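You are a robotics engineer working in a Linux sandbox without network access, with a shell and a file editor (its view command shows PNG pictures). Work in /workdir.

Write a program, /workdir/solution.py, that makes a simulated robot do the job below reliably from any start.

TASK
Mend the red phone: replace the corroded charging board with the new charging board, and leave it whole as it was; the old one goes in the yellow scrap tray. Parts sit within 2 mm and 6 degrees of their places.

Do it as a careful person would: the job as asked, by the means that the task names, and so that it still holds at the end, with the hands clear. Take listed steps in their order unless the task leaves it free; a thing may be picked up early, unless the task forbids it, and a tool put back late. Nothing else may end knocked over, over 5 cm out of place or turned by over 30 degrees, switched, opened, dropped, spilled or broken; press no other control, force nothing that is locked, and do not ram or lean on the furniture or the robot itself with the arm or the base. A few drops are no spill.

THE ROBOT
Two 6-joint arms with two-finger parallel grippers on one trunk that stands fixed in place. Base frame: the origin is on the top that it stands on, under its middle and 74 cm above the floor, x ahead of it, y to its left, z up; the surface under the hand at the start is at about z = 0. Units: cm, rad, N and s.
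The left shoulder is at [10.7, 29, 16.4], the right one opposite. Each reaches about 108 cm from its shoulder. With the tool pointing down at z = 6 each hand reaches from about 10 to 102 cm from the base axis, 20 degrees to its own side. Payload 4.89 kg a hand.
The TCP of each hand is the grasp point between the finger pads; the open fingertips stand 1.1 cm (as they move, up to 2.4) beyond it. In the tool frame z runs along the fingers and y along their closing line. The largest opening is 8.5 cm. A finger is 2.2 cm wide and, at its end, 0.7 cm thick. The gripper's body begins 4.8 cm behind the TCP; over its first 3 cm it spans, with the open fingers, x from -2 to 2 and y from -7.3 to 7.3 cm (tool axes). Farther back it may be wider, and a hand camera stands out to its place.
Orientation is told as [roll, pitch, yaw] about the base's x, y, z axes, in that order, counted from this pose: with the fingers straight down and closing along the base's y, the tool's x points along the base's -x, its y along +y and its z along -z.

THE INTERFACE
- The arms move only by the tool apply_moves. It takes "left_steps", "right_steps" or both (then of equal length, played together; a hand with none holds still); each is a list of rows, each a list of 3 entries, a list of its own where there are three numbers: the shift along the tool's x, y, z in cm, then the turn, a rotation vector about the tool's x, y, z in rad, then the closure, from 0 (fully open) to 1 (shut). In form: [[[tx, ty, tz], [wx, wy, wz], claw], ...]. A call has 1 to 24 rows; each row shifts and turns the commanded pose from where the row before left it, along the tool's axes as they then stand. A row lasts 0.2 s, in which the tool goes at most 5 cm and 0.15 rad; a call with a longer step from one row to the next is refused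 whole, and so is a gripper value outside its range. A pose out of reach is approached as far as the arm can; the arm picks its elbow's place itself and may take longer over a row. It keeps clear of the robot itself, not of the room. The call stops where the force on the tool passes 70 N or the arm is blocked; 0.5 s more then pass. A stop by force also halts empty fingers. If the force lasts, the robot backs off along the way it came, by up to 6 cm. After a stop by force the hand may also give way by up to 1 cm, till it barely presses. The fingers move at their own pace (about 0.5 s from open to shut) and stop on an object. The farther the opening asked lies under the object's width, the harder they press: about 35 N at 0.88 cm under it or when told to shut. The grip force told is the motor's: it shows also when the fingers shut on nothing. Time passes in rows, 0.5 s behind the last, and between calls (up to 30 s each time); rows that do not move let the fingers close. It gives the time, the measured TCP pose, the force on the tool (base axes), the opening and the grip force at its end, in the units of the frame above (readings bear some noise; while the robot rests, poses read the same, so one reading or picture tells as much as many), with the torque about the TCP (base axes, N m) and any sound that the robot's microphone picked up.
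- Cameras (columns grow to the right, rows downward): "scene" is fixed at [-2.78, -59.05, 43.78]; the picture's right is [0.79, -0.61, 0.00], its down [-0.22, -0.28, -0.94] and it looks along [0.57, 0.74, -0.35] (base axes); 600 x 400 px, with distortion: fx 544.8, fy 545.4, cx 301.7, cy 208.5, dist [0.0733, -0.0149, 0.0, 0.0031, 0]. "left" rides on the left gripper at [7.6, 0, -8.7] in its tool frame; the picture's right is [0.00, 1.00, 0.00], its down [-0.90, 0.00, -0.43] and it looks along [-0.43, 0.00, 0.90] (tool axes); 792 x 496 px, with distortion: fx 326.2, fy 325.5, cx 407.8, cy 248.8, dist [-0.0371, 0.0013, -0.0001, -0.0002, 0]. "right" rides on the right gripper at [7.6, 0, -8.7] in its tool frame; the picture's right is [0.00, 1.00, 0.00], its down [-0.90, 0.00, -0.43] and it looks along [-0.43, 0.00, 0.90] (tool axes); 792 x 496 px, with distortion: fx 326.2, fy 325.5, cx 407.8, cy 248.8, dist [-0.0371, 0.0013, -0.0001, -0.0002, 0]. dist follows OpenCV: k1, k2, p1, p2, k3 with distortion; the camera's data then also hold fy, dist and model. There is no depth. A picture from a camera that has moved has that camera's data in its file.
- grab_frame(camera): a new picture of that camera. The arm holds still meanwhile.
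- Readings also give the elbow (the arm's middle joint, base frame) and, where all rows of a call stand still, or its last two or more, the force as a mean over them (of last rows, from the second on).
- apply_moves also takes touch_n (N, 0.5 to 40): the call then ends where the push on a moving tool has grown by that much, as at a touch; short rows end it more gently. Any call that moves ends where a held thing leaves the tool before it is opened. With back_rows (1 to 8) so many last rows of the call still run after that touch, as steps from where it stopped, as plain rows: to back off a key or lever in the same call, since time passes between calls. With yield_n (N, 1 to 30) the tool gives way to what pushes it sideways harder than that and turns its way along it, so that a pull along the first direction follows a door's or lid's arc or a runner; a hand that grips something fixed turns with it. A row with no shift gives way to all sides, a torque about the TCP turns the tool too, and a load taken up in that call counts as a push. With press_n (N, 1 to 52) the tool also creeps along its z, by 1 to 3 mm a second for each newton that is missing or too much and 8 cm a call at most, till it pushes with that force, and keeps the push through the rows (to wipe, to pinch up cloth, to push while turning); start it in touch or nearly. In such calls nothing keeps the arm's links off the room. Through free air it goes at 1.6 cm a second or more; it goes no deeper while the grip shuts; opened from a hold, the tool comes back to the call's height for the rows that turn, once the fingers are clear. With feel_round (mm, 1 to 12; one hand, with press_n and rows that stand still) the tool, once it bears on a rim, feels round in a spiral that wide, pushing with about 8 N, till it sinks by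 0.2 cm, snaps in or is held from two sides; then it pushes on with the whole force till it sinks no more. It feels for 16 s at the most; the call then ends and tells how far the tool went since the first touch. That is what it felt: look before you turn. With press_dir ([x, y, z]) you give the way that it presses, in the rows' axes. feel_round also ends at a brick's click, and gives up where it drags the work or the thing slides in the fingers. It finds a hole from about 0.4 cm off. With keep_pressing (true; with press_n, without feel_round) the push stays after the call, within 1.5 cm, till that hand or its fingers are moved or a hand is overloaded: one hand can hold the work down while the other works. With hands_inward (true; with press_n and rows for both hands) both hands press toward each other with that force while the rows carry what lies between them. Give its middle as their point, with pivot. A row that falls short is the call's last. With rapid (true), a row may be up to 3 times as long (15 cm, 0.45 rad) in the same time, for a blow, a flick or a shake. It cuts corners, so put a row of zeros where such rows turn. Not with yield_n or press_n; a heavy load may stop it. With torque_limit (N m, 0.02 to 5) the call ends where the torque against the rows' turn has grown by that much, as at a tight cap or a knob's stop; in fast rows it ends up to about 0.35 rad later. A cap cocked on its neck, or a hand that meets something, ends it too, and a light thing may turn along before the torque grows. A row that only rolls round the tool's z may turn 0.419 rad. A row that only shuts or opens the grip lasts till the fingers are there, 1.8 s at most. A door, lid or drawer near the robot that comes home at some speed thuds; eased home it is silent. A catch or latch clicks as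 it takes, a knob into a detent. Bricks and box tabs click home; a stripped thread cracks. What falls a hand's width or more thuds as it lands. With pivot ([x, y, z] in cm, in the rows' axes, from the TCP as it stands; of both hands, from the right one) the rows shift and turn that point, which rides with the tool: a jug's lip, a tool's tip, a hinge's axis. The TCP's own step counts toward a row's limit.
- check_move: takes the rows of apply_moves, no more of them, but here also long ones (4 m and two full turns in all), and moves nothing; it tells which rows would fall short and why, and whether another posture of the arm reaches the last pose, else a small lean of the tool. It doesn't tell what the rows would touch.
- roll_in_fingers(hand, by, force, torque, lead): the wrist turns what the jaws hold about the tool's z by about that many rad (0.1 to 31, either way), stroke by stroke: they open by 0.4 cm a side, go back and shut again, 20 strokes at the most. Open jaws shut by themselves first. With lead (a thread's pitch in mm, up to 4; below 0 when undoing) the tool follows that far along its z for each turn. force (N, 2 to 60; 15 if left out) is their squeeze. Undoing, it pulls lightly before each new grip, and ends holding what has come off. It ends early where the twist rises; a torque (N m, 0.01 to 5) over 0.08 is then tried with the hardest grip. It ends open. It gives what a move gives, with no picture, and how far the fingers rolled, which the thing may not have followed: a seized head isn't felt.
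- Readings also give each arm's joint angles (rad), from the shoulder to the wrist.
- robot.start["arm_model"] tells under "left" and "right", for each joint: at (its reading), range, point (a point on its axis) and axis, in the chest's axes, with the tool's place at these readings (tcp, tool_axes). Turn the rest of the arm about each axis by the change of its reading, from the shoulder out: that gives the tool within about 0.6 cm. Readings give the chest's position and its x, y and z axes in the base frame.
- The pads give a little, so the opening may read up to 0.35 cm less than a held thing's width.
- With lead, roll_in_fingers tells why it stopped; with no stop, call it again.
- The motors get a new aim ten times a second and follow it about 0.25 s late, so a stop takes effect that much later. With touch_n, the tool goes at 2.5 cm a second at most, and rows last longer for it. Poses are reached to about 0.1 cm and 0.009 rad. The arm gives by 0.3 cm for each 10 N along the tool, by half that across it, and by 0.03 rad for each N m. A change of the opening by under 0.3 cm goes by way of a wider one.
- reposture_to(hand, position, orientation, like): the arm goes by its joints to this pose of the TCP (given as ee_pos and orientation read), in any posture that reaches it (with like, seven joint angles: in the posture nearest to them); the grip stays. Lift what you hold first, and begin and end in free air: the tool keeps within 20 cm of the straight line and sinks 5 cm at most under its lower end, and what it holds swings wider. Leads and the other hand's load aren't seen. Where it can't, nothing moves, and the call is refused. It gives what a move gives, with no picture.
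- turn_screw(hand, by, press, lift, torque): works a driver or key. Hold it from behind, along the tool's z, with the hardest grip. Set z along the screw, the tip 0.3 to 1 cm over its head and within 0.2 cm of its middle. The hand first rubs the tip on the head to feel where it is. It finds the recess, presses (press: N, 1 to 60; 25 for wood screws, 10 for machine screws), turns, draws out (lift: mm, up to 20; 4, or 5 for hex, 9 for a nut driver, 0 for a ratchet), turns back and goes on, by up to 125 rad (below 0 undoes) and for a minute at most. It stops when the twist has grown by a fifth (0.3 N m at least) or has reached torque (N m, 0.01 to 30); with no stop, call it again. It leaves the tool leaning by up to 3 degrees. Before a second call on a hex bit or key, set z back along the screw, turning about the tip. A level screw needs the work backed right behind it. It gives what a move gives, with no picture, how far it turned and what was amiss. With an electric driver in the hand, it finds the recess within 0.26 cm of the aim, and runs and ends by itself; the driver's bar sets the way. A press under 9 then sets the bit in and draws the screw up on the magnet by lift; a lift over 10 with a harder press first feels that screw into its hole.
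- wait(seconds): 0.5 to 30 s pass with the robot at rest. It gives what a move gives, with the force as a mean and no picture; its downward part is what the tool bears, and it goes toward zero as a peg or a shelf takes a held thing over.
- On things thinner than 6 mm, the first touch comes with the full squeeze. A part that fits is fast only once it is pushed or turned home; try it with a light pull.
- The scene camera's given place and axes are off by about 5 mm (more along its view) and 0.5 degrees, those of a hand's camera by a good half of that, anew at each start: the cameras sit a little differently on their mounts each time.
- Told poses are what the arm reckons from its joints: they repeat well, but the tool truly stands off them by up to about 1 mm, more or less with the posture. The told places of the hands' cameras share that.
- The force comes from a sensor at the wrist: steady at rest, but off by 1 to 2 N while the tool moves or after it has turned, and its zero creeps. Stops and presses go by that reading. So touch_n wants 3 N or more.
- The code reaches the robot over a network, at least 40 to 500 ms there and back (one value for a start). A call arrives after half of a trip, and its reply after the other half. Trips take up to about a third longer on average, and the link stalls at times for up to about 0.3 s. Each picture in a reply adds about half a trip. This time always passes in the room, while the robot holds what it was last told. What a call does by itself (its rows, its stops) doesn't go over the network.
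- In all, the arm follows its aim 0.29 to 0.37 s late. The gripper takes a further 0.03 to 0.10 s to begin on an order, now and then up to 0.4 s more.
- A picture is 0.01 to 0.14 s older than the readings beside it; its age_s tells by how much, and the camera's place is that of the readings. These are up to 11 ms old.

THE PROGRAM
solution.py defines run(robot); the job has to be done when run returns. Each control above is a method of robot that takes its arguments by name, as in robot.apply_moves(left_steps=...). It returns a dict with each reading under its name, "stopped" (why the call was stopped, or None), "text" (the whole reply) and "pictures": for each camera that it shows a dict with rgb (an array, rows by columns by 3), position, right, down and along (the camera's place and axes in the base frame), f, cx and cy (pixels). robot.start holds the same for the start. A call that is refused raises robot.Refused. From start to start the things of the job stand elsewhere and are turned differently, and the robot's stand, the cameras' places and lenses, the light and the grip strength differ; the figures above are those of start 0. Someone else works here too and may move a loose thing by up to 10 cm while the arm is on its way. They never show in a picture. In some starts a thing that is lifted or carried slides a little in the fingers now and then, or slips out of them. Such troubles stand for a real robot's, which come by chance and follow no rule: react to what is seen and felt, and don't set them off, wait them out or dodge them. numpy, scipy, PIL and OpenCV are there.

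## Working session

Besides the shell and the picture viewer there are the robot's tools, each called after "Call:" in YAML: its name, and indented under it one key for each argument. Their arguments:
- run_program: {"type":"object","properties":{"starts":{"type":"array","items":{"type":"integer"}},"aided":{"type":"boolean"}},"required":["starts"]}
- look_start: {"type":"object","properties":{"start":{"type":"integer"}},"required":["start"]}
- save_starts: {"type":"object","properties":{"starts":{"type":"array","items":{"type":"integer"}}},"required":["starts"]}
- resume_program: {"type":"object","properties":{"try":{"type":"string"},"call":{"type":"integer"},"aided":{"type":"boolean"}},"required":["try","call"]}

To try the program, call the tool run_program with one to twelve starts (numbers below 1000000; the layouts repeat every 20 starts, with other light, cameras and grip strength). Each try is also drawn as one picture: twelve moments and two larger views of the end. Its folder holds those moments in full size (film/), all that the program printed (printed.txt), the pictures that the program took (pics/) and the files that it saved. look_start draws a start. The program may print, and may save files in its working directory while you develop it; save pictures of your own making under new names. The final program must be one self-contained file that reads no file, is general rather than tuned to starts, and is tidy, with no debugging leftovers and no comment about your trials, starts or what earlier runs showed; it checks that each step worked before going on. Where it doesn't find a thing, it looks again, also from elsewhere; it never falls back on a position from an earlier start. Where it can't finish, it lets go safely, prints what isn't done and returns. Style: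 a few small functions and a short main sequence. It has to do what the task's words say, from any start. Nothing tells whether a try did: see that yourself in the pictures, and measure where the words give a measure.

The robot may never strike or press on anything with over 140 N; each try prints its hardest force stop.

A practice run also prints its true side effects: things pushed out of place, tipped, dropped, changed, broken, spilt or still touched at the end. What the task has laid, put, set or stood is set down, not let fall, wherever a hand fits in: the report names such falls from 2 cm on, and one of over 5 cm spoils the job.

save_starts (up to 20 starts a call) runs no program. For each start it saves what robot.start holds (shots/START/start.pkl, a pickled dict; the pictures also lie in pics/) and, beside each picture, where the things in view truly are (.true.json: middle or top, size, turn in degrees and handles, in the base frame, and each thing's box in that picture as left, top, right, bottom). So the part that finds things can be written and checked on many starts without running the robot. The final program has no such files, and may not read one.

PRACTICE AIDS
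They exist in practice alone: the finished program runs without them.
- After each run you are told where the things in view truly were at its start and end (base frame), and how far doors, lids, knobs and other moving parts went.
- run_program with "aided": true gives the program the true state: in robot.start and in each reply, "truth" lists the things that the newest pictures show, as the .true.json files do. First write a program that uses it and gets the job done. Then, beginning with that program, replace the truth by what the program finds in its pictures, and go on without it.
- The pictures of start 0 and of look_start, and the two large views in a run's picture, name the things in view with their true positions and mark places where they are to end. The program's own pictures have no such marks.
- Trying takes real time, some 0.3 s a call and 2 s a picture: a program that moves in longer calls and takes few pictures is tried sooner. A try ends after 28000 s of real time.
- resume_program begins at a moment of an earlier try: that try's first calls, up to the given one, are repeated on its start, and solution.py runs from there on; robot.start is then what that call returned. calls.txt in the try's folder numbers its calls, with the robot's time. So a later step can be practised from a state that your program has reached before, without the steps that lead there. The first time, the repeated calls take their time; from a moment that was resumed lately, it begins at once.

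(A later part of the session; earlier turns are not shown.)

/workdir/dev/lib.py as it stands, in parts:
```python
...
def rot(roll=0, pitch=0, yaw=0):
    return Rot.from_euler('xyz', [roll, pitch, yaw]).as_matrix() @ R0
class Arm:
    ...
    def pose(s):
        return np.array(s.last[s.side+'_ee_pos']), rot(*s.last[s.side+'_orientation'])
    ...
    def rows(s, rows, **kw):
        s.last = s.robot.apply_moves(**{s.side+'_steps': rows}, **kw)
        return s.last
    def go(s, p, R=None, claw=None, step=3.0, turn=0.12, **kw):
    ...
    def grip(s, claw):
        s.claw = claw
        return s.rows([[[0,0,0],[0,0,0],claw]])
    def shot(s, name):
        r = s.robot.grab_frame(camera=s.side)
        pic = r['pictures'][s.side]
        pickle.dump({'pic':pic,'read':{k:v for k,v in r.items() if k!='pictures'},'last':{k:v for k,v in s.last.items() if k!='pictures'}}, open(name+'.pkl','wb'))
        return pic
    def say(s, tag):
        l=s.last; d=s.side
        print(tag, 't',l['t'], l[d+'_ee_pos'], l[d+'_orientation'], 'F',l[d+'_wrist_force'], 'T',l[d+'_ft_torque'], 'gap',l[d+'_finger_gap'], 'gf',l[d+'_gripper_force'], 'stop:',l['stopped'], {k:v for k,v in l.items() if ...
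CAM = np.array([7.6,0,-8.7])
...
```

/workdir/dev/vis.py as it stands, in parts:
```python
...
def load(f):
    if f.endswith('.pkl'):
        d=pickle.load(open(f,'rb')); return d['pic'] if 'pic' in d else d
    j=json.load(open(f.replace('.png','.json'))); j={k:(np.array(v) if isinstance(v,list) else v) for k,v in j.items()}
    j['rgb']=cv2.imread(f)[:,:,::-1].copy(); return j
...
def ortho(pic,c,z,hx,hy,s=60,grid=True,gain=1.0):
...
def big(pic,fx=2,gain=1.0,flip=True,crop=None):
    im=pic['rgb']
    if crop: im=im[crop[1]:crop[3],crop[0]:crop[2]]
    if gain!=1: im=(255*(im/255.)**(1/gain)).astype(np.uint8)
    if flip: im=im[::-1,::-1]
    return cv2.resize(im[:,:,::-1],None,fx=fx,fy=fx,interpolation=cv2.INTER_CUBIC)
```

View /workdir/dev/o.png

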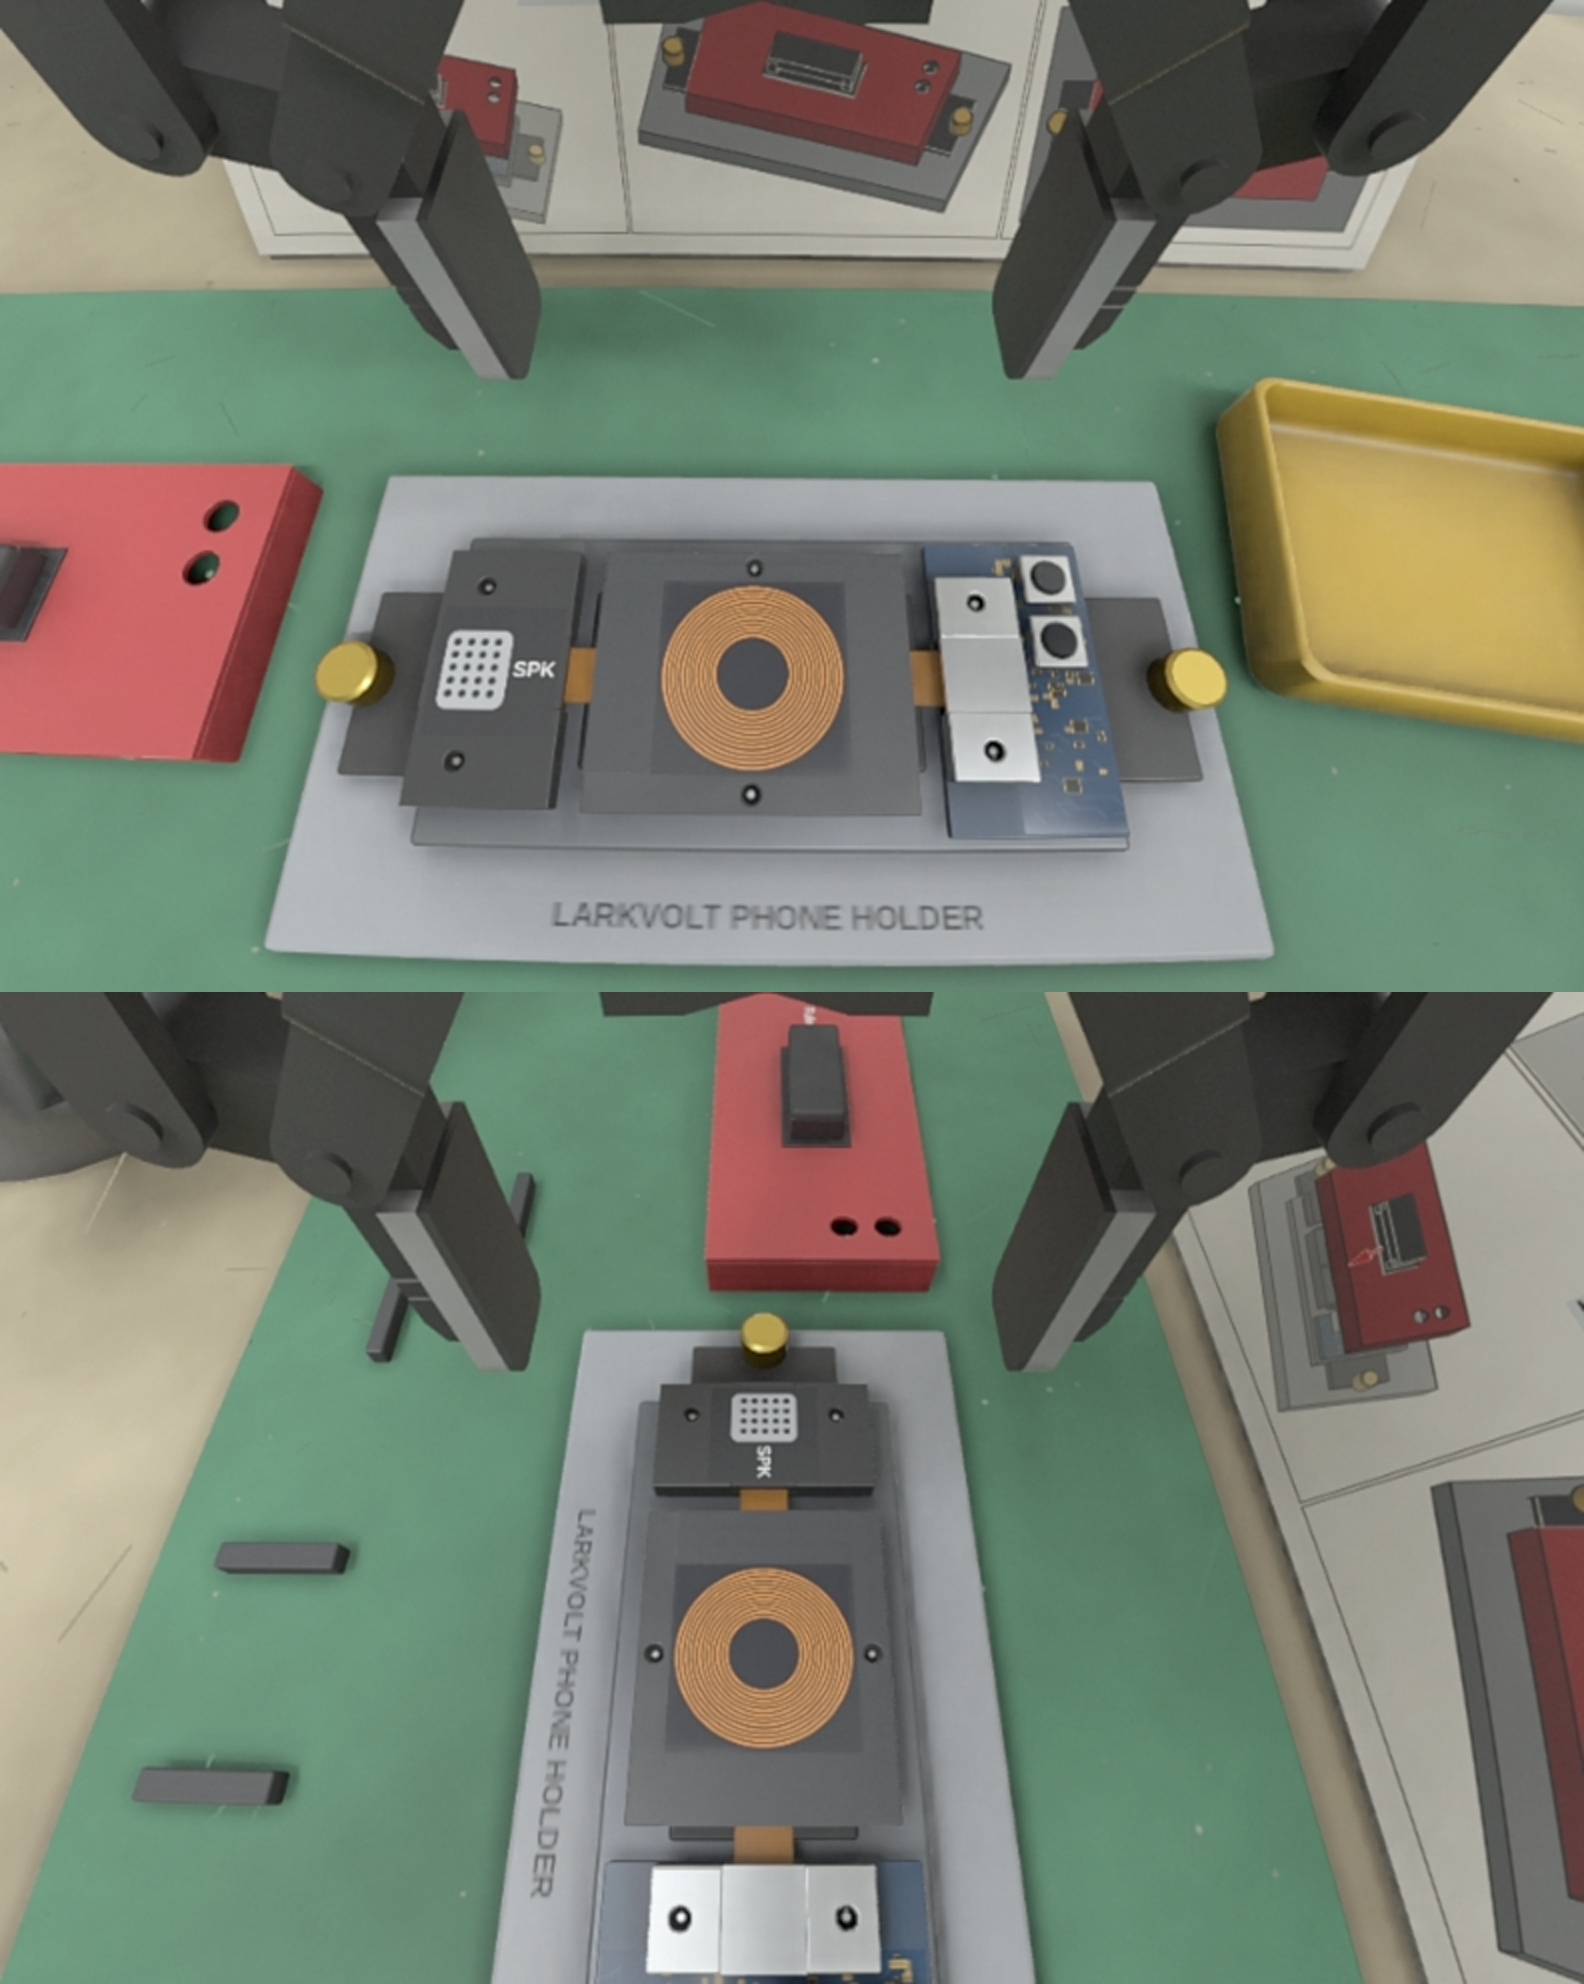

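View /workdir/dev/o2.png

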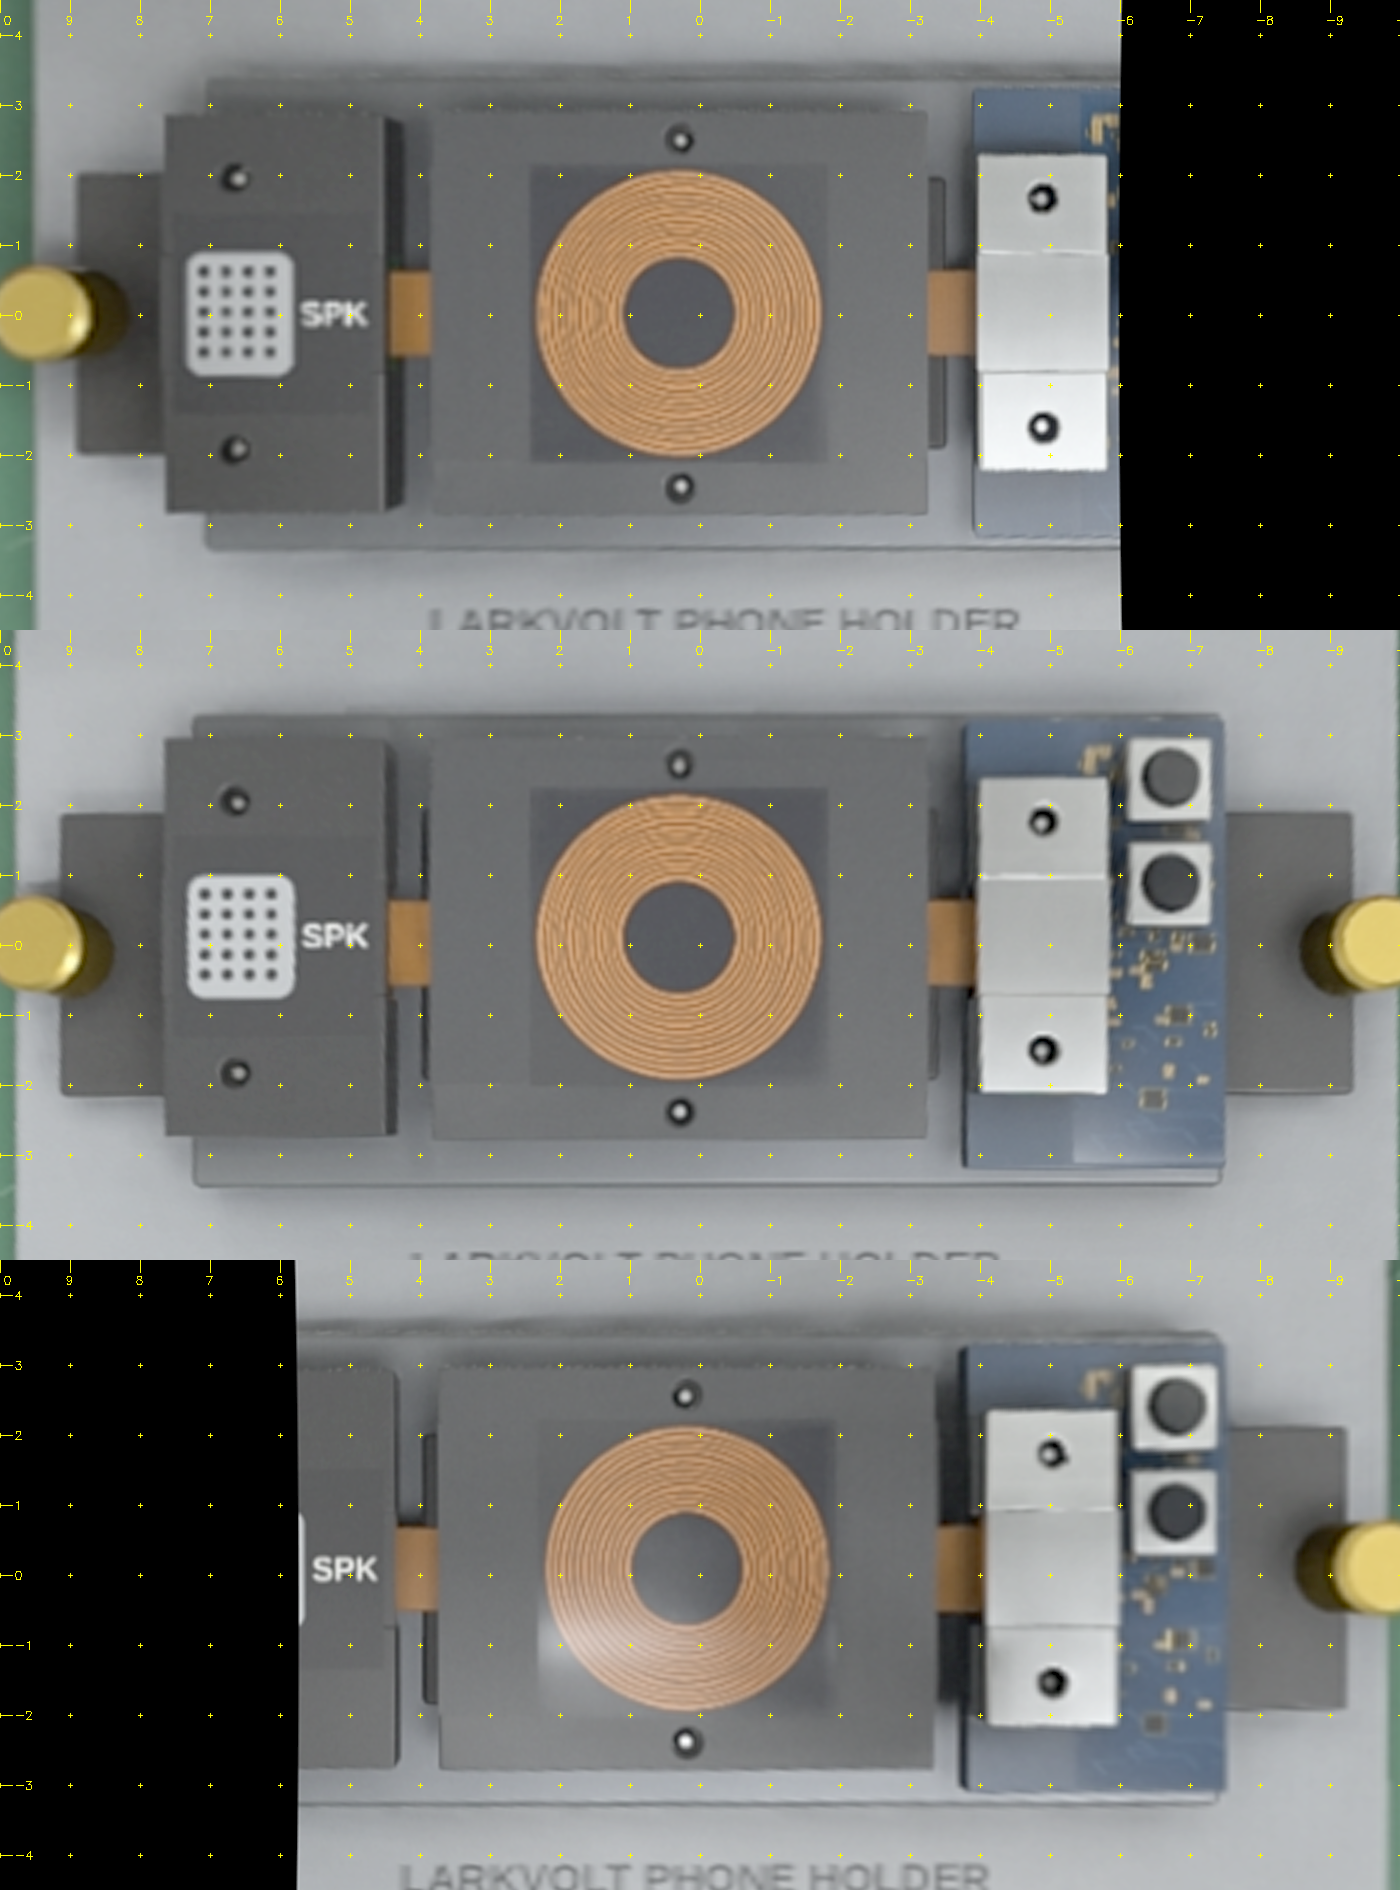

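```bash
cd /workdir; cat >> dev/lib.py <<'EOF'
def tip(gap): return 1.1+np.sqrt(5.749**2-(3.7-(8.5-gap)/2)**2)-4.4
def claw_for(gap): return float(np.clip(1-gap/8.5,0,1))
def fine(a,p,R,n=3,tol=0.025):
    for i in range(n):
        q,Rq=a.pose()
        if np.linalg.norm(q-p)<tol and np.linalg.norm(Rot.from_matrix(Rq.T@R).as_rotvec())<0.003: break
        a.go(p,R,step=1); a.say('  fine')
def views(a, c, tag, z=3.3):
    k=0
    for yaw in (0,np.pi/2):
        R=rot(0,0,yaw)
        cam=np.array([c[0],c[1],z+15.5]) - np.array([np.cos(yaw),np.sin(yaw),0])*(3 if k==0 else 6)
        a.go(cam-R@CAM,R); a.shot(f'{tag}{k}'); k+=1
EOF
cat > dev/e3.py <<'EOF'
def move(a,name,src,w,ztip,dst,dz):
    R=rot(0,0,np.pi/2)
    z=ztip+tip(w)
    src=np.array([*src,z]); dst=np.array([*dst,z+dz])
    a.go(src+[0,0,3],R,claw=claw_for(w+1.2)); a.say(name+' above')
    a.go(src,R,step=0.7); a.say('down'); fine(a,src,R)
    a.shot(name+'_pre')
    a.grip(claw_for(w-0.9)); a.say('grip'); a.shot(name+'_grip')
    for i in range(5):
        a.rows([[[0,0,-0.15],[0,0,0],a.claw]]); a.say('lift')
    a.go(src+[0,0,4],R); a.say('up'); a.shot(name+'_up')
    a.go([dst[0],dst[1],z+4],R)
    a.go(dst+[0,0,0.8],R); a.say('low')
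    a.go(dst-[0,0,1.2],R,step=0.15,touch_n=3); a.say('touch %.2f'%dst[2]); a.shot(name+'_set')
    a.grip(claw_for(w+1.2)); a.say('open')
    p,_=a.pose(); a.go(p+[0,0,5],R); a.shot(name+'_left')
    print([t for t in a.robot.grab_frame(camera='right')['truth'] if t.get('centre',[0,0,9])[2]<4 and t['size'][0]<12])
    a.grip(0)
def run(robot):
    P=np.array([38.8,13.5])
    a = Arm(robot,'right')
    a.go([38.8,13.5,12],rot(0,0,0))
    move(a,'coil',P+[0,0.4],5.7,3.1,P+[-11,14.7],-1.3); views(a,P,'a')
    move(a,'cover',P+[0,-4.7],4.4,3.35,P+[-11,-13.6],-1.7); views(a,P,'b')
    move(a,'spk',P+[0,6],5.6,3.3,P+[-11,7.5],-2.4); views(a,P,'c')
EOF
cat dev/lib.py dev/e3.py > solution.py
```

```text
(no output)
```

Call:
resume_program:
  try: "runs/004_start0"
  call: 42
  aided: true

```text
start 0: the program ran to its end; ended at 156 s after 85 calls; force stops 0; side effects: none; picture: runs/005_start0/film.png
truly, at the start (base frame, cm): new charging board middle [27.8, -9.5, 1.7], turned -90.0 degrees; red back shell middle [38.8, 13.5, 3.9], turned -90.0 degrees; fix scrap top [42.2, -5.8, 1.2], turned 80.0 degrees; phone repair leaflet middle [64.2, 11.9, 13.3], turned -90.0 degrees; yellow scrap tray middle [42.2, -5.8, 1.9], turned 80.0 degrees; clamped phone middle [38.8, 13.5, 2.3], turned -90.0 degrees
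truly, at the end (base frame, cm): new charging board middle [27.8, -9.5, 1.7], turned -90.0 degrees; brown flex strip middle [38.8, 13.8, 3.3], turned -90.0 degrees; black speaker module middle [27.8, 21.0, 1.1], turned -90.0 degrees; silver connector cover middle [27.8, 0.0, 1.8], turned -90.0 degrees; grey charging coil middle [27.7, 28.2, 1.7], turned -90.0 degrees; red back shell middle [40.7, 35.1, 2.3], turned -90.0 degrees; corroded charging board middle [38.8, 19.6, 3.0], turned -90.0 degrees; fix scrap top [42.2, -5.8, 1.2], turned 80.0 degrees; clamped phone middle [38.8, 13.5, 2.3], turned -90.0 degrees; green repair board middle [36.8, 13.5, 0.8], turned -90.0 degrees; yellow scrap tray middle [42.2, -5.8, 1.9], turned 80.0 degrees; phone repair leaflet middle [64.2, 11.9, 13.3], turned -90.0 degrees
0.1 stop: None {}
  fine t 128.9 [38.8, 19.5, 5.35] [0.0, 0.0, 1.571] F [-0.1, -0.4, -0.5] T [0.05, -0.02, 0.01] gap 6.84 gf 0.0 stop: None {}
  fine t 129.9 [38.8, 19.51, 5.25] [0.0, 0.0, 1.571] F [-0.1, -0.8, 0.0] T [0.08, -0.03, 0.0] gap 6.84 gf 0.2 stop: None {}
  fine t 130.9 [38.8, 19.51, 5.25] [0.0, 0.0, 1.571] F [-0.4, -0.4, -0.1] T [0.04, -0.08, -0.01] gap 6.84 gf 0.1 stop: None {}
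grip t 132.4 [38.81, 19.51, 5.36] [0.0, 0.0, 1.571] F [0.6, -0.5, 2.2] T [0.13, 0.0, -0.02] gap 5.6 gf 28.6 stop: None {}
lift t 133.6 [38.81, 19.5, 5.32] [0.0, 0.0, 1.571] F [0.6, 0.0, -1.7] T [0.06, -0.02, -0.01] gap 5.6 gf 28.4 stop: None {}
lift t 134.6 [38.8, 19.51, 5.64] [0.0, 0.0, 1.571] F [-0.4, 0.6, -0.9] T [-0.08, -0.06, -0.03] gap 5.6 gf 28.2 stop: None {'heard': 'pop'}
lift t 135.6 [38.78, 19.51, 5.73] [0.0, 0.0, 1.571] F [-0.5, -0.2, -0.5] T [0.02, -0.09, -0.03] gap 5.6 gf 28.4 stop: None {}
lift t 136.6 [38.8, 19.52, 5.93] [0.0, 0.0, 1.571] F [0.2, -1.0, 0.0] T [0.14, 0.02, -0.03] gap 5.6 gf 28.2 stop: None {}
lift t 137.6 [38.79, 19.5, 6.02] [0.0, 0.0, 1.571] F [-0.4, -0.3, -0.4] T [0.03, -0.07, -0.03] gap 5.6 gf 27.9 stop: None {}
up t 138.8 [38.77, 19.47, 9.37] [0.0, 0.0, 1.571] F [-0.3, -0.3, -0.6] T [0.05, -0.04, -0.03] gap 5.6 gf 27.7 stop: None {}
low t 141.8 [27.82, 21.05, 3.72] [0.0, 0.0, 1.571] F [0.0, 0.1, -0.2] T [-0.01, 0.0, -0.02] gap 5.6 gf 28.4 stop: None {}
touch 2.89 t 144.2 [27.81, 21.02, 2.88] [0.0, 0.0, 1.571] F [0.0, 0.5, 0.0] T [-0.09, -0.01, 0.01] gap 5.6 gf 28.3 stop: stopped in row 9 (right hand): the force on the tool changed by as much as was asked; the commanded pose now lies on the row's line, as far along as the tool got {}
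open t 145.7 [27.81, 21.02, 2.87] [0.0, 0.0, 1.571] F [-0.8, 0.7, -0.2] T [-0.12, -0.11, 0.02] gap 6.84 gf 0.1 stop: None {}
[{'name': 'new charging board', 'centre': [27.8, -9.5, 1.7], 'size': [2.8, 5.2, 0.4], 'yaw': -90.0, 'tilt': 0, 'foot_top_z': [1.5, 1.9]}, {'name': 'brown flex strip', 'centre': [38.8, 13.8, 3.3], 'size': [11.0, 1.3, 0.7], 'yaw': -90.0, 'tilt': 0, 'foot_top_z': [2.9, 3.7]}, {'name': 'black speaker module', 'centre': [27.8, 21.0, 1.1], 'size': [3.1, 5.6, 0.7], 'yaw': -90.0, 'tilt': 0, 'foot_top_z': [0.8, 1.5]}, {'name': 'grey charging coil', 'centre': [27.7, 28.2, 1.7], 'size': [7.0, 5.7, 1.0], 'yaw': -90.0, 'tilt': 8, 'foot_top_z': [0.8, 2.6]}, {'name': 'corroded charging board', 'centre': [38.8, 19.6, 3.0], 'size': [2.8, 5.2, 0.4], 'yaw': -90.0, 'tilt': 0, 'foot_top_z': [2.8, 3.2]}]
```

```bash
cd /workdir; grep -vE '^\[' runs/005_start0/printed.txt | sed 's/stopped in row.*got/TOUCH/' | cut -c1-220;  python3 -c "
import sys; sys.path.insert(0,'dev')
from vis import *
r='runs/005_start0/'
cv2.imwrite('dev/o.png',np.vstack([big(load(r+f'c{k}.pkl'),2,1.4) for k in (0,1)]))
cv2.imwrite('dev/o2.png',np.vstack([np.hstack([big(load(r+f'{n}_{k}.pkl'),1,1.4,crop=(180,100,640,496)) for k in ('pre','grip','up','set')]) for n in ('coil','cover','spk')]))
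"; tail -1 runs/005_start0/calls.txt
```

```text
coil above t 62.1 [38.76, 13.94, 8.1] [0.002, -0.002, 1.575] F [1.0, -0.1, 1.1] T [0.01, 0.15, -0.02] gap 6.87 gf 0.0 stop: None {}
down t 63.9 [38.83, 13.86, 5.03] [0.002, -0.001, 1.564] F [0.5, 0.1, 0.1] T [-0.02, 0.08, 0.0] gap 6.87 gf 0.1 stop: None {}
  fine t 64.9 [38.75, 13.95, 5.02] [0.002, -0.002, 1.572] F [0.7, 0.6, 0.4] T [-0.09, 0.11, -0.01] gap 6.87 gf 0.1 stop: None {}
  fine t 65.9 [38.84, 13.87, 5.12] [-0.005, 0.004, 1.573] F [0.0, -0.4, 0.9] T [0.06, 0.01, -0.01] gap 6.87 gf 0.0 stop: None {}
  fine t 66.9 [38.81, 13.89, 5.02] [0.002, -0.002, 1.573] F [0.3, -0.4, 0.7] T [0.05, 0.06, -0.02] gap 6.87 gf 0.0 stop: None {}
grip t 68.3 [38.81, 13.88, 5.05] [0.002, -0.002, 1.573] F [-0.3, -0.4, 1.3] T [0.01, 0.04, -0.02] gap 5.68 gf 30.0 stop: None {}
lift t 69.6 [38.81, 13.88, 5.05] [0.002, -0.002, 1.573] F [1.2, 0.2, -4.6] T [0.11, 0.06, -0.02] gap 5.68 gf 29.5 stop: None {}
lift t 70.6 [38.82, 13.86, 5.36] [0.002, -0.002, 1.573] F [-0.3, 0.3, 0.2] T [-0.06, -0.03, -0.01] gap 5.68 gf 29.6 stop: None {'heard': 'pop'}
lift t 71.5 [38.82, 13.86, 5.46] [0.002, -0.002, 1.573] F [0.0, 0.1, -0.2] T [-0.03, 0.0, -0.02] gap 5.68 gf 29.8 stop: None {}
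lift t 72.5 [38.82, 13.87, 5.64] [0.002, -0.002, 1.573] F [0.1, -0.1, 0.3] T [0.01, 0.03, -0.02] gap 5.68 gf 29.1 stop: None {}
lift t 73.5 [38.82, 13.86, 5.81] [0.002, -0.002, 1.573] F [-0.2, 0.3, 0.7] T [-0.05, -0.03, -0.02] gap 5.68 gf 29.8 stop: None {}
up t 74.7 [38.74, 13.95, 9.1] [0.002, -0.002, 1.573] F [-0.3, 0.1, 0.4] T [-0.01, -0.04, -0.03] gap 5.68 gf 29.7 stop: None {}
low t 78.2 [27.76, 28.19, 4.55] [0.0, 0.0, 1.573] F [-0.1, 0.2, 1.1] T [0.01, 0.01, -0.02] gap 5.68 gf 29.3 stop: None {}
touch 3.77 t 80.7 [27.77, 28.22, 3.72] [0.003, -0.004, 1.573] F [-0.3, 0.4, -0.2] T [-0.06, -0.02, -0.01] gap 5.68 gf 29.6 stop: TOUCH {}
open t 82.1 [27.77, 28.22, 3.71] [0.003, -0.004, 1.571] F [-0.2, 0.3, -0.7] T [-0.03, -0.02, -0.01] gap 6.96 gf 0.1 stop: None {}
cover above t 94.1 [38.81, 8.87, 8.57] [-0.002, -0.004, 1.564] F [-0.9, 0.3, -0.5] T [-0.05, -0.1, 0.0] gap 5.63 gf 0.1 stop: None {}
down t 95.9 [38.78, 8.79, 5.63] [-0.002, -0.002, 1.574] F [-0.3, -0.3, 0.3] T [0.02, -0.04, 0.0] gap 5.63 gf 0.0 stop: None {}
  fine t 96.8 [38.79, 8.78, 5.51] [0.004, 0.005, 1.574] F [-0.1, 0.0, -0.2] T [-0.02, 0.0, 0.01] gap 5.63 gf 0.0 stop: None {}
  fine t 98.0 [38.88, 8.75, 5.59] [-0.002, -0.002, 1.564] F [-1.1, 0.0, -0.6] T [0.0, -0.15, 0.0] gap 5.63 gf 0.2 stop: None {}
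  fine t 99.0 [38.79, 8.82, 5.59] [-0.002, -0.002, 1.574] F [-0.5, 0.1, -0.1] T [-0.01, -0.08, -0.01] gap 5.63 gf 0.1 stop: None {}
grip t 100.4 [38.8, 8.81, 5.58] [-0.001, -0.002, 1.573] F [-0.8, 0.1, -0.9] T [-0.03, -0.12, -0.02] gap 4.41 gf 27.9 stop: None {'heard': 'pop'}
lift t 101.7 [38.78, 8.84, 5.72] [-0.001, -0.002, 1.573] F [-0.5, -0.3, -0.1] T [0.05, -0.07, -0.02] gap 4.41 gf 28.6 stop: None {}
lift t 102.7 [38.8, 8.81, 5.81] [-0.001, -0.002, 1.573] F [-0.4, 0.0, -0.7] T [-0.02, -0.05, -0.01] gap 4.41 gf 28.3 stop: None {}
lift t 103.7 [38.82, 8.8, 6.0] [-0.001, -0.002, 1.573] F [-0.2, 0.3, -1.8] T [-0.04, -0.02, -0.01] gap 4.41 gf 28.1 stop: None {}
lift t 104.6 [38.79, 8.84, 6.1] [-0.001, -0.002, 1.573] F [0.1, 0.3, -2.0] T [-0.04, 0.02, -0.02] gap 4.41 gf 28.3 stop: None {}
lift t 105.6 [38.8, 8.82, 6.28] [-0.001, -0.002, 1.573] F [-0.6, 0.0, -0.9] T [0.0, -0.07, -0.03] gap 4.41 gf 27.8 stop: None {}
up t 106.8 [38.76, 8.8, 9.6] [0.003, 0.005, 1.573] F [-0.3, -0.8, -1.1] T [0.1, -0.05, -0.02] gap 4.41 gf 28.0 stop: None {}
low t 110.1 [27.76, -0.06, 4.63] [0.0, -0.002, 1.565] F [-0.2, 0.1, -0.5] T [-0.01, -0.01, 0.02] gap 4.41 gf 27.8 stop: None {}
touch 3.86 t 112.3 [27.84, 0.0, 3.87] [0.0, -0.002, 1.567] F [-1.0, 0.0, 1.3] T [0.01, -0.15, -0.01] gap 4.41 gf 28.0 stop: TOUCH {}
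open t 114.2 [27.84, 0.0, 3.87] [0.0, -0.002, 1.567] F [-1.0, -0.1, 0.5] T [0.0, -0.15, -0.02] gap 5.63 gf 0.1 stop: None {}
spk above t 126.2 [38.78, 19.49, 8.24] [0.0, 0.002, 1.571] F [-0.7, 0.0, 0.2] T [0.01, -0.13, 0.0] gap 6.84 gf 0.0 stop: None {}
down t 128.0 [38.81, 19.48, 5.25] [0.0, 0.0, 1.571] F [0.1, -0.1, 0.1] T [0.02, 0.01, 0.0] gap 6.84 gf 0.1 stop: None {}
  fine t 128.9 [38.8, 19.5, 5.35] [0.0, 0.0, 1.571] F [-0.1, -0.4, -0.5] T [0.05, -0.02, 0.01] gap 6.84 gf 0.0 stop: None {}
  fine t 129.9 [38.8, 19.51, 5.25] [0.0, 0.0, 1.571] F [-0.1, -0.8, 0.0] T [0.08, -0.03, 0.0] gap 6.84 gf 0.2 stop: None {}
  fine t 130.9 [38.8, 19.51, 5.25] [0.0, 0.0, 1.571] F [-0.4, -0.4, -0.1] T [0.04, -0.08, -0.01] gap 6.84 gf 0.1 stop: None {}
grip t 132.4 [38.81, 19.51, 5.36] [0.0, 0.0, 1.571] F [0.6, -0.5, 2.2] T [0.13, 0.0, -0.02] gap 5.6 gf 28.6 stop: None {}
lift t 133.6 [38.81, 19.5, 5.32] [0.0, 0.0, 1.571] F [0.6, 0.0, -1.7] T [0.06, -0.02, -0.01] gap 5.6 gf 28.4 stop: None {}
lift t 134.6 [38.8, 19.51, 5.64] [0.0, 0.0, 1.571] F [-0.4, 0.6, -0.9] T [-0.08, -0.06, -0.03] gap 5.6 gf 28.2 stop: None {'heard': 'pop'}
lift t 135.6 [38.78, 19.51, 5.73] [0.0, 0.0, 1.571] F [-0.5, -0.2, -0.5] T [0.02, -0.09, -0.03] gap 5.6 gf 28.4 stop: None {}
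lift t 136.6 [38.8, 19.52, 5.93] [0.0, 0.0, 1.571] F [0.2, -1.0, 0.0] T [0.14, 0.02, -0.03] gap 5.6 gf 28.2 stop: None {}
lift t 137.6 [38.79, 19.5, 6.02] [0.0, 0.0, 1.571] F [-0.4, -0.3, -0.4] T [0.03, -0.07, -0.03] gap 5.6 gf 27.9 stop: None {}
up t 138.8 [38.77, 19.47, 9.37] [0.0, 0.0, 1.571] F [-0.3, -0.3, -0.6] T [0.05, -0.04, -0.03] gap 5.6 gf 27.7 stop: None {}
low t 141.8 [27.82, 21.05, 3.72] [0.0, 0.0, 1.571] F [0.0, 0.1, -0.2] T [-0.01, 0.0, -0.02] gap 5.6 gf 28.4 stop: None {}
touch 2.89 t 144.2 [27.81, 21.02, 2.88] [0.0, 0.0, 1.571] F [0.0, 0.5, 0.0] T [-0.09, -0.01, 0.01] gap 5.6 gf 28.3 stop: TOUCH {}
open t 145.7 [27.81, 21.02, 2.87] [0.0, 0.0, 1.571] F [-0.8, 0.7, -0.2] T [-0.12, -0.11, 0.02] gap 6.84 gf 0.1 stop: None {}
127 156.2 s grab_frame
```

View /workdir/dev/o.png

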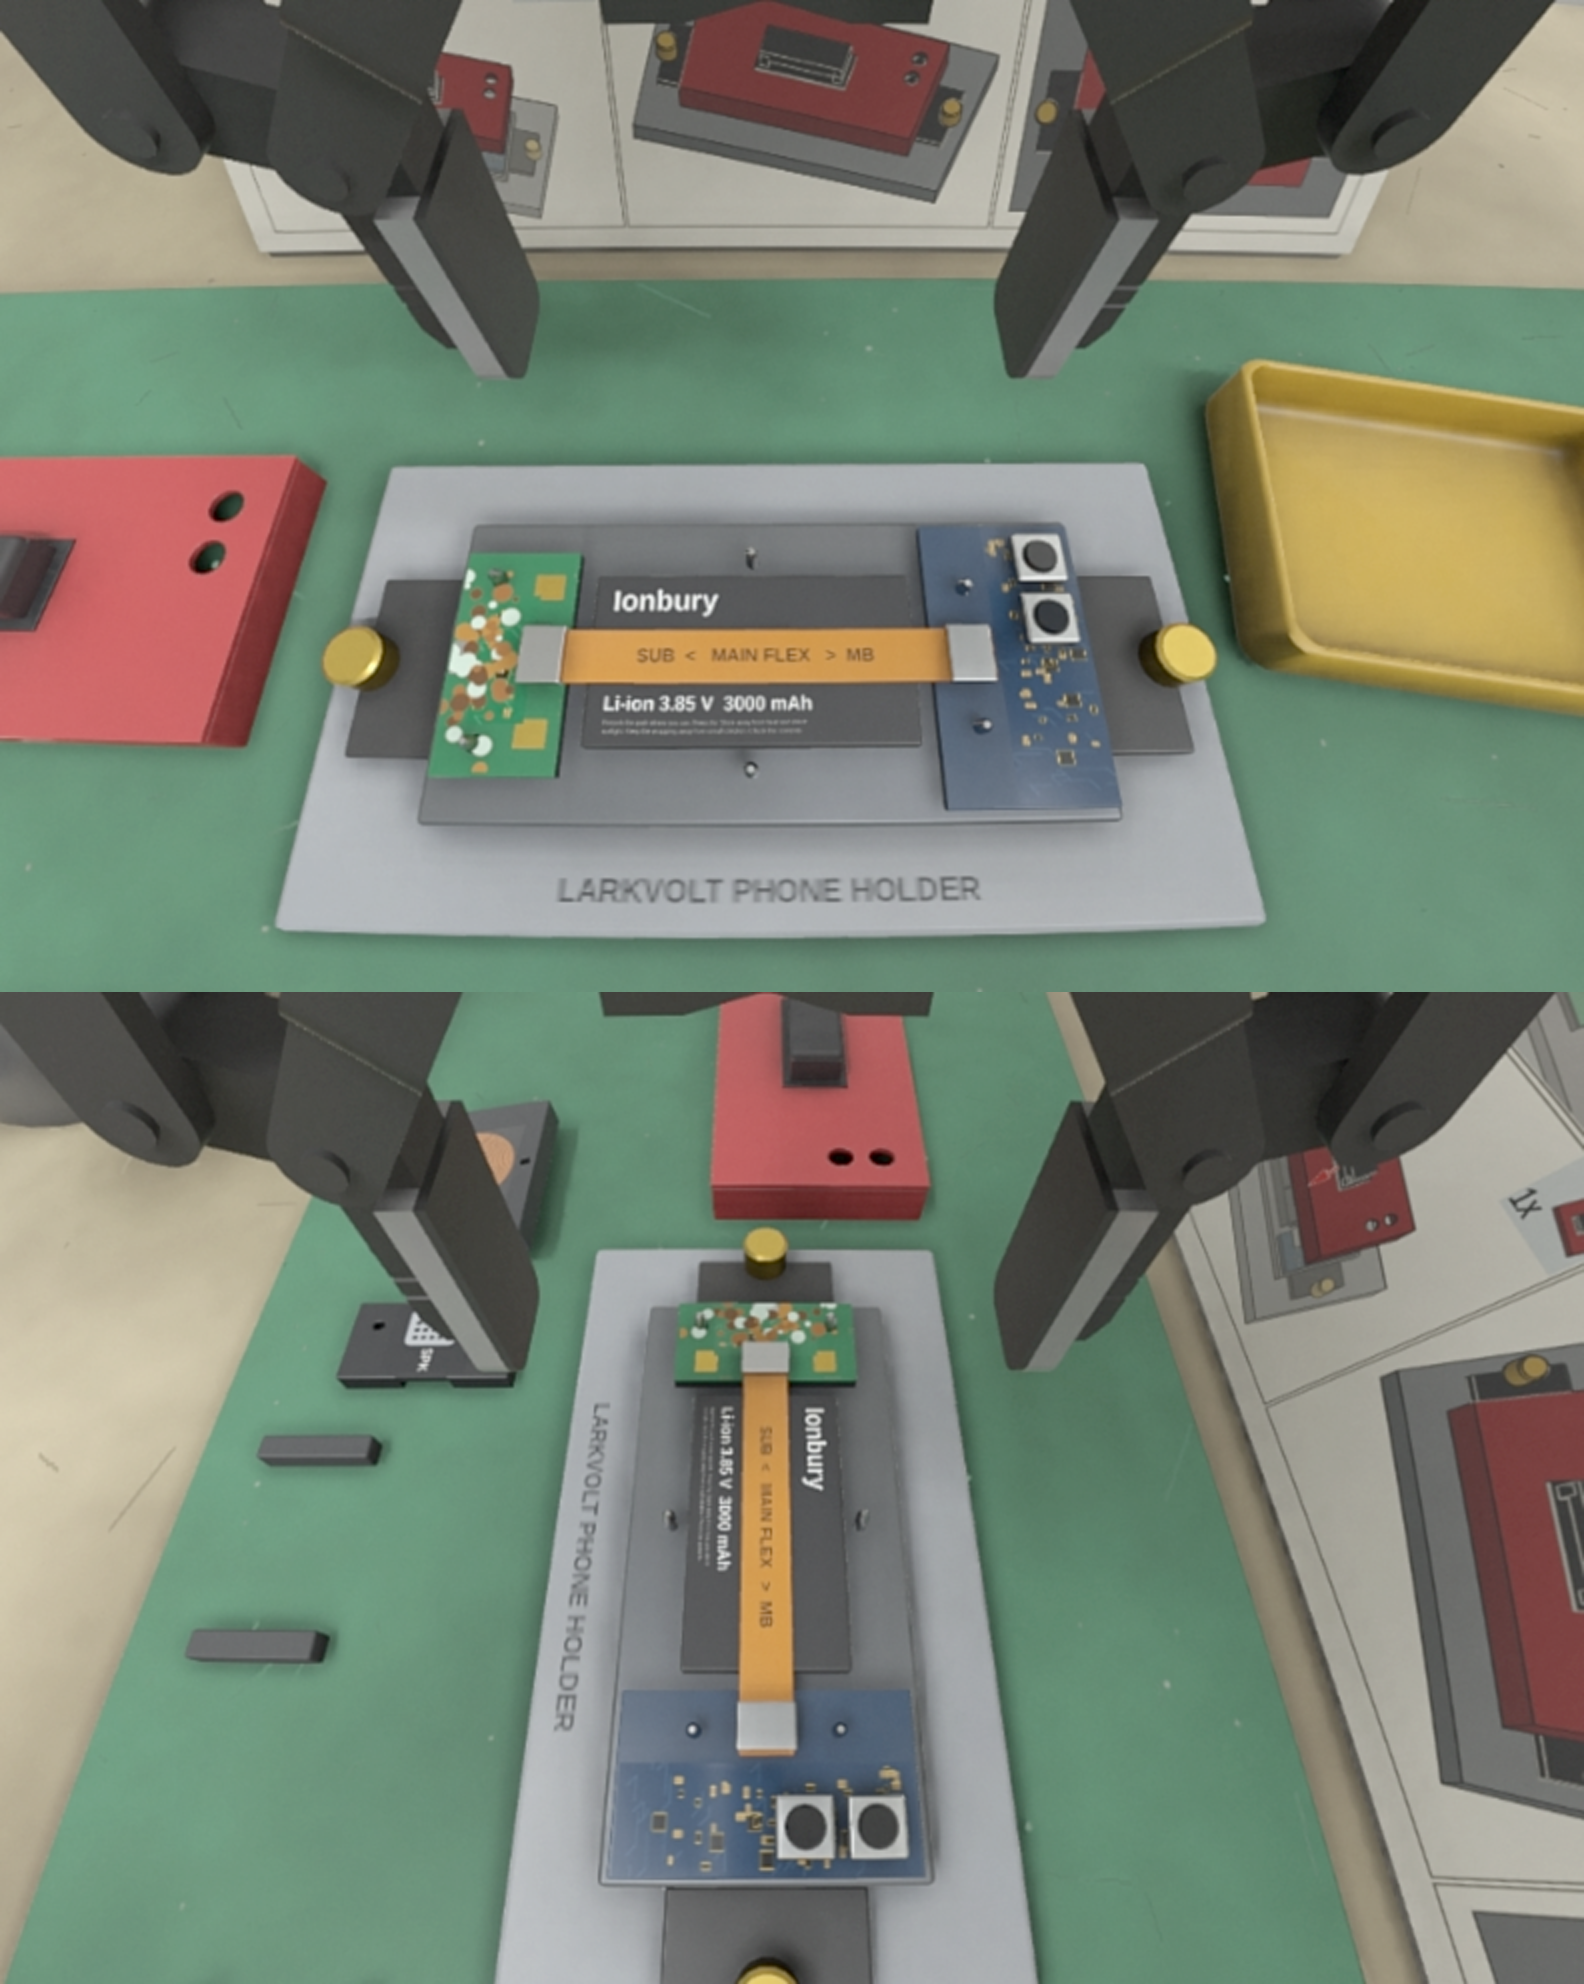

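View /workdir/dev/o2.png

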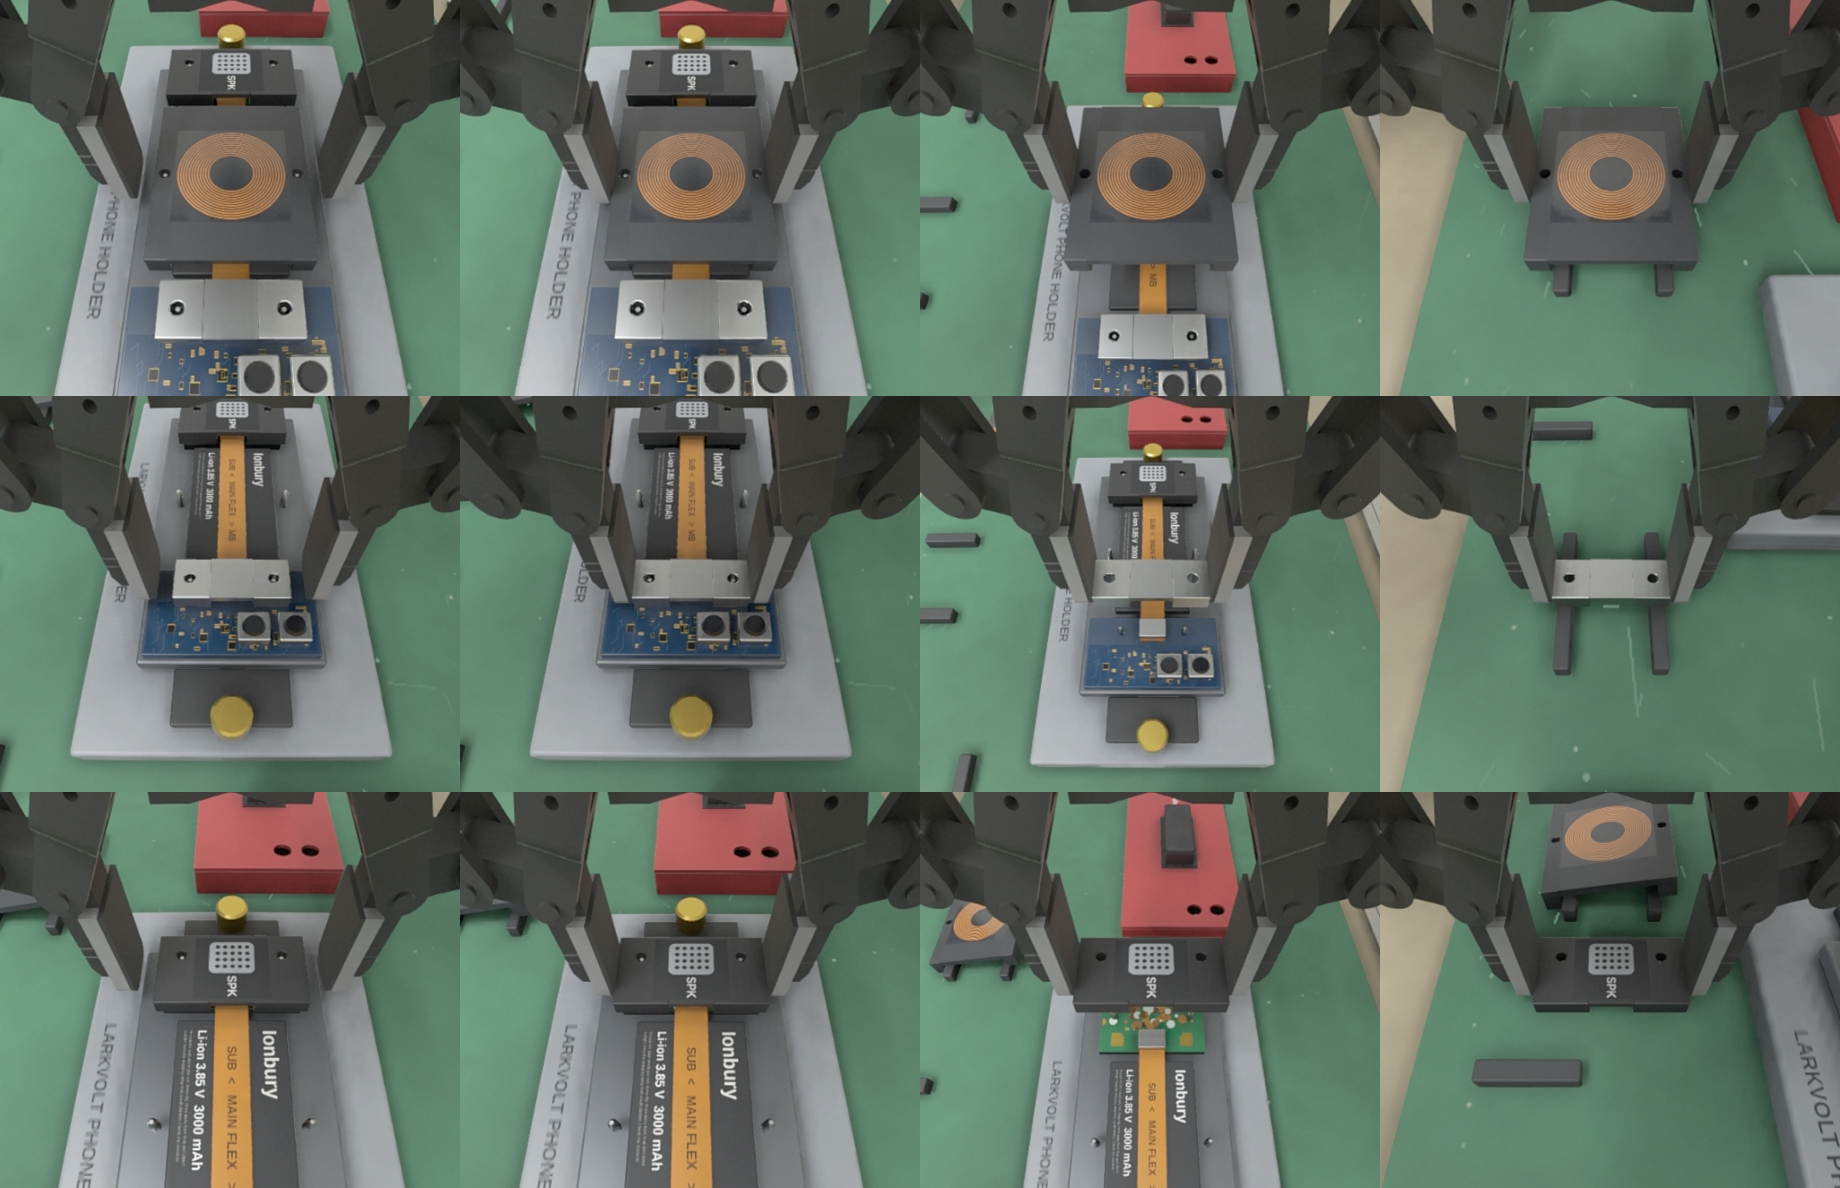

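```bash
cd /workdir; python3 - <<'EOF'
s=open('dev/e3.py').read()
s=s[:s.index('def run')]+'''
def side(a,P,tag):
    R=rot(0,-0.55,0)
    a.go(np.array([P[0]-13,P[1],16])-R@CAM,R); a.shot(tag+'0')
    R=rot(0,-0.75,0)
    a.go(np.array([P[0]-16,P[1],10.5])-R@CAM,R); a.shot(tag+'1')
    a.go([P[0]-3,P[1],13],rot(0,0,0))
def run(robot):
    P=np.array([38.8,13.5])
    a = Arm(robot,'right')
    a.go([38.8,13.5,14],rot(0,0,0))
    side(a,P,'s')
    move(a,'flex',P+[0,0.3],1.3,3.3,P+[-13.5,0.3],-1.8); views(a,P,'d')
    side(a,P,'t')
    move(a,'old',P+[0,6.1],5.2,2.9,[42.2,-5.8],-1.6); views(a,P,'e')
    side(a,P,'u')
'''
open('dev/e4.py','w').write(s)
EOF
cat dev/lib.py dev/e4.py > solution.py; python3 -c "
import sys; sys.path.insert(0,'dev')
from vis import *
r='runs/005_start0/'
cv2.imwrite('dev/o2.png',np.vstack([ortho(load(r+f'c{k}.pkl'),(38.8,13.5),z,2.6,8,100,gain=1.6) for z in (3.2,3.6) for k in range(2)]))
"
```

```text
(no output)
```

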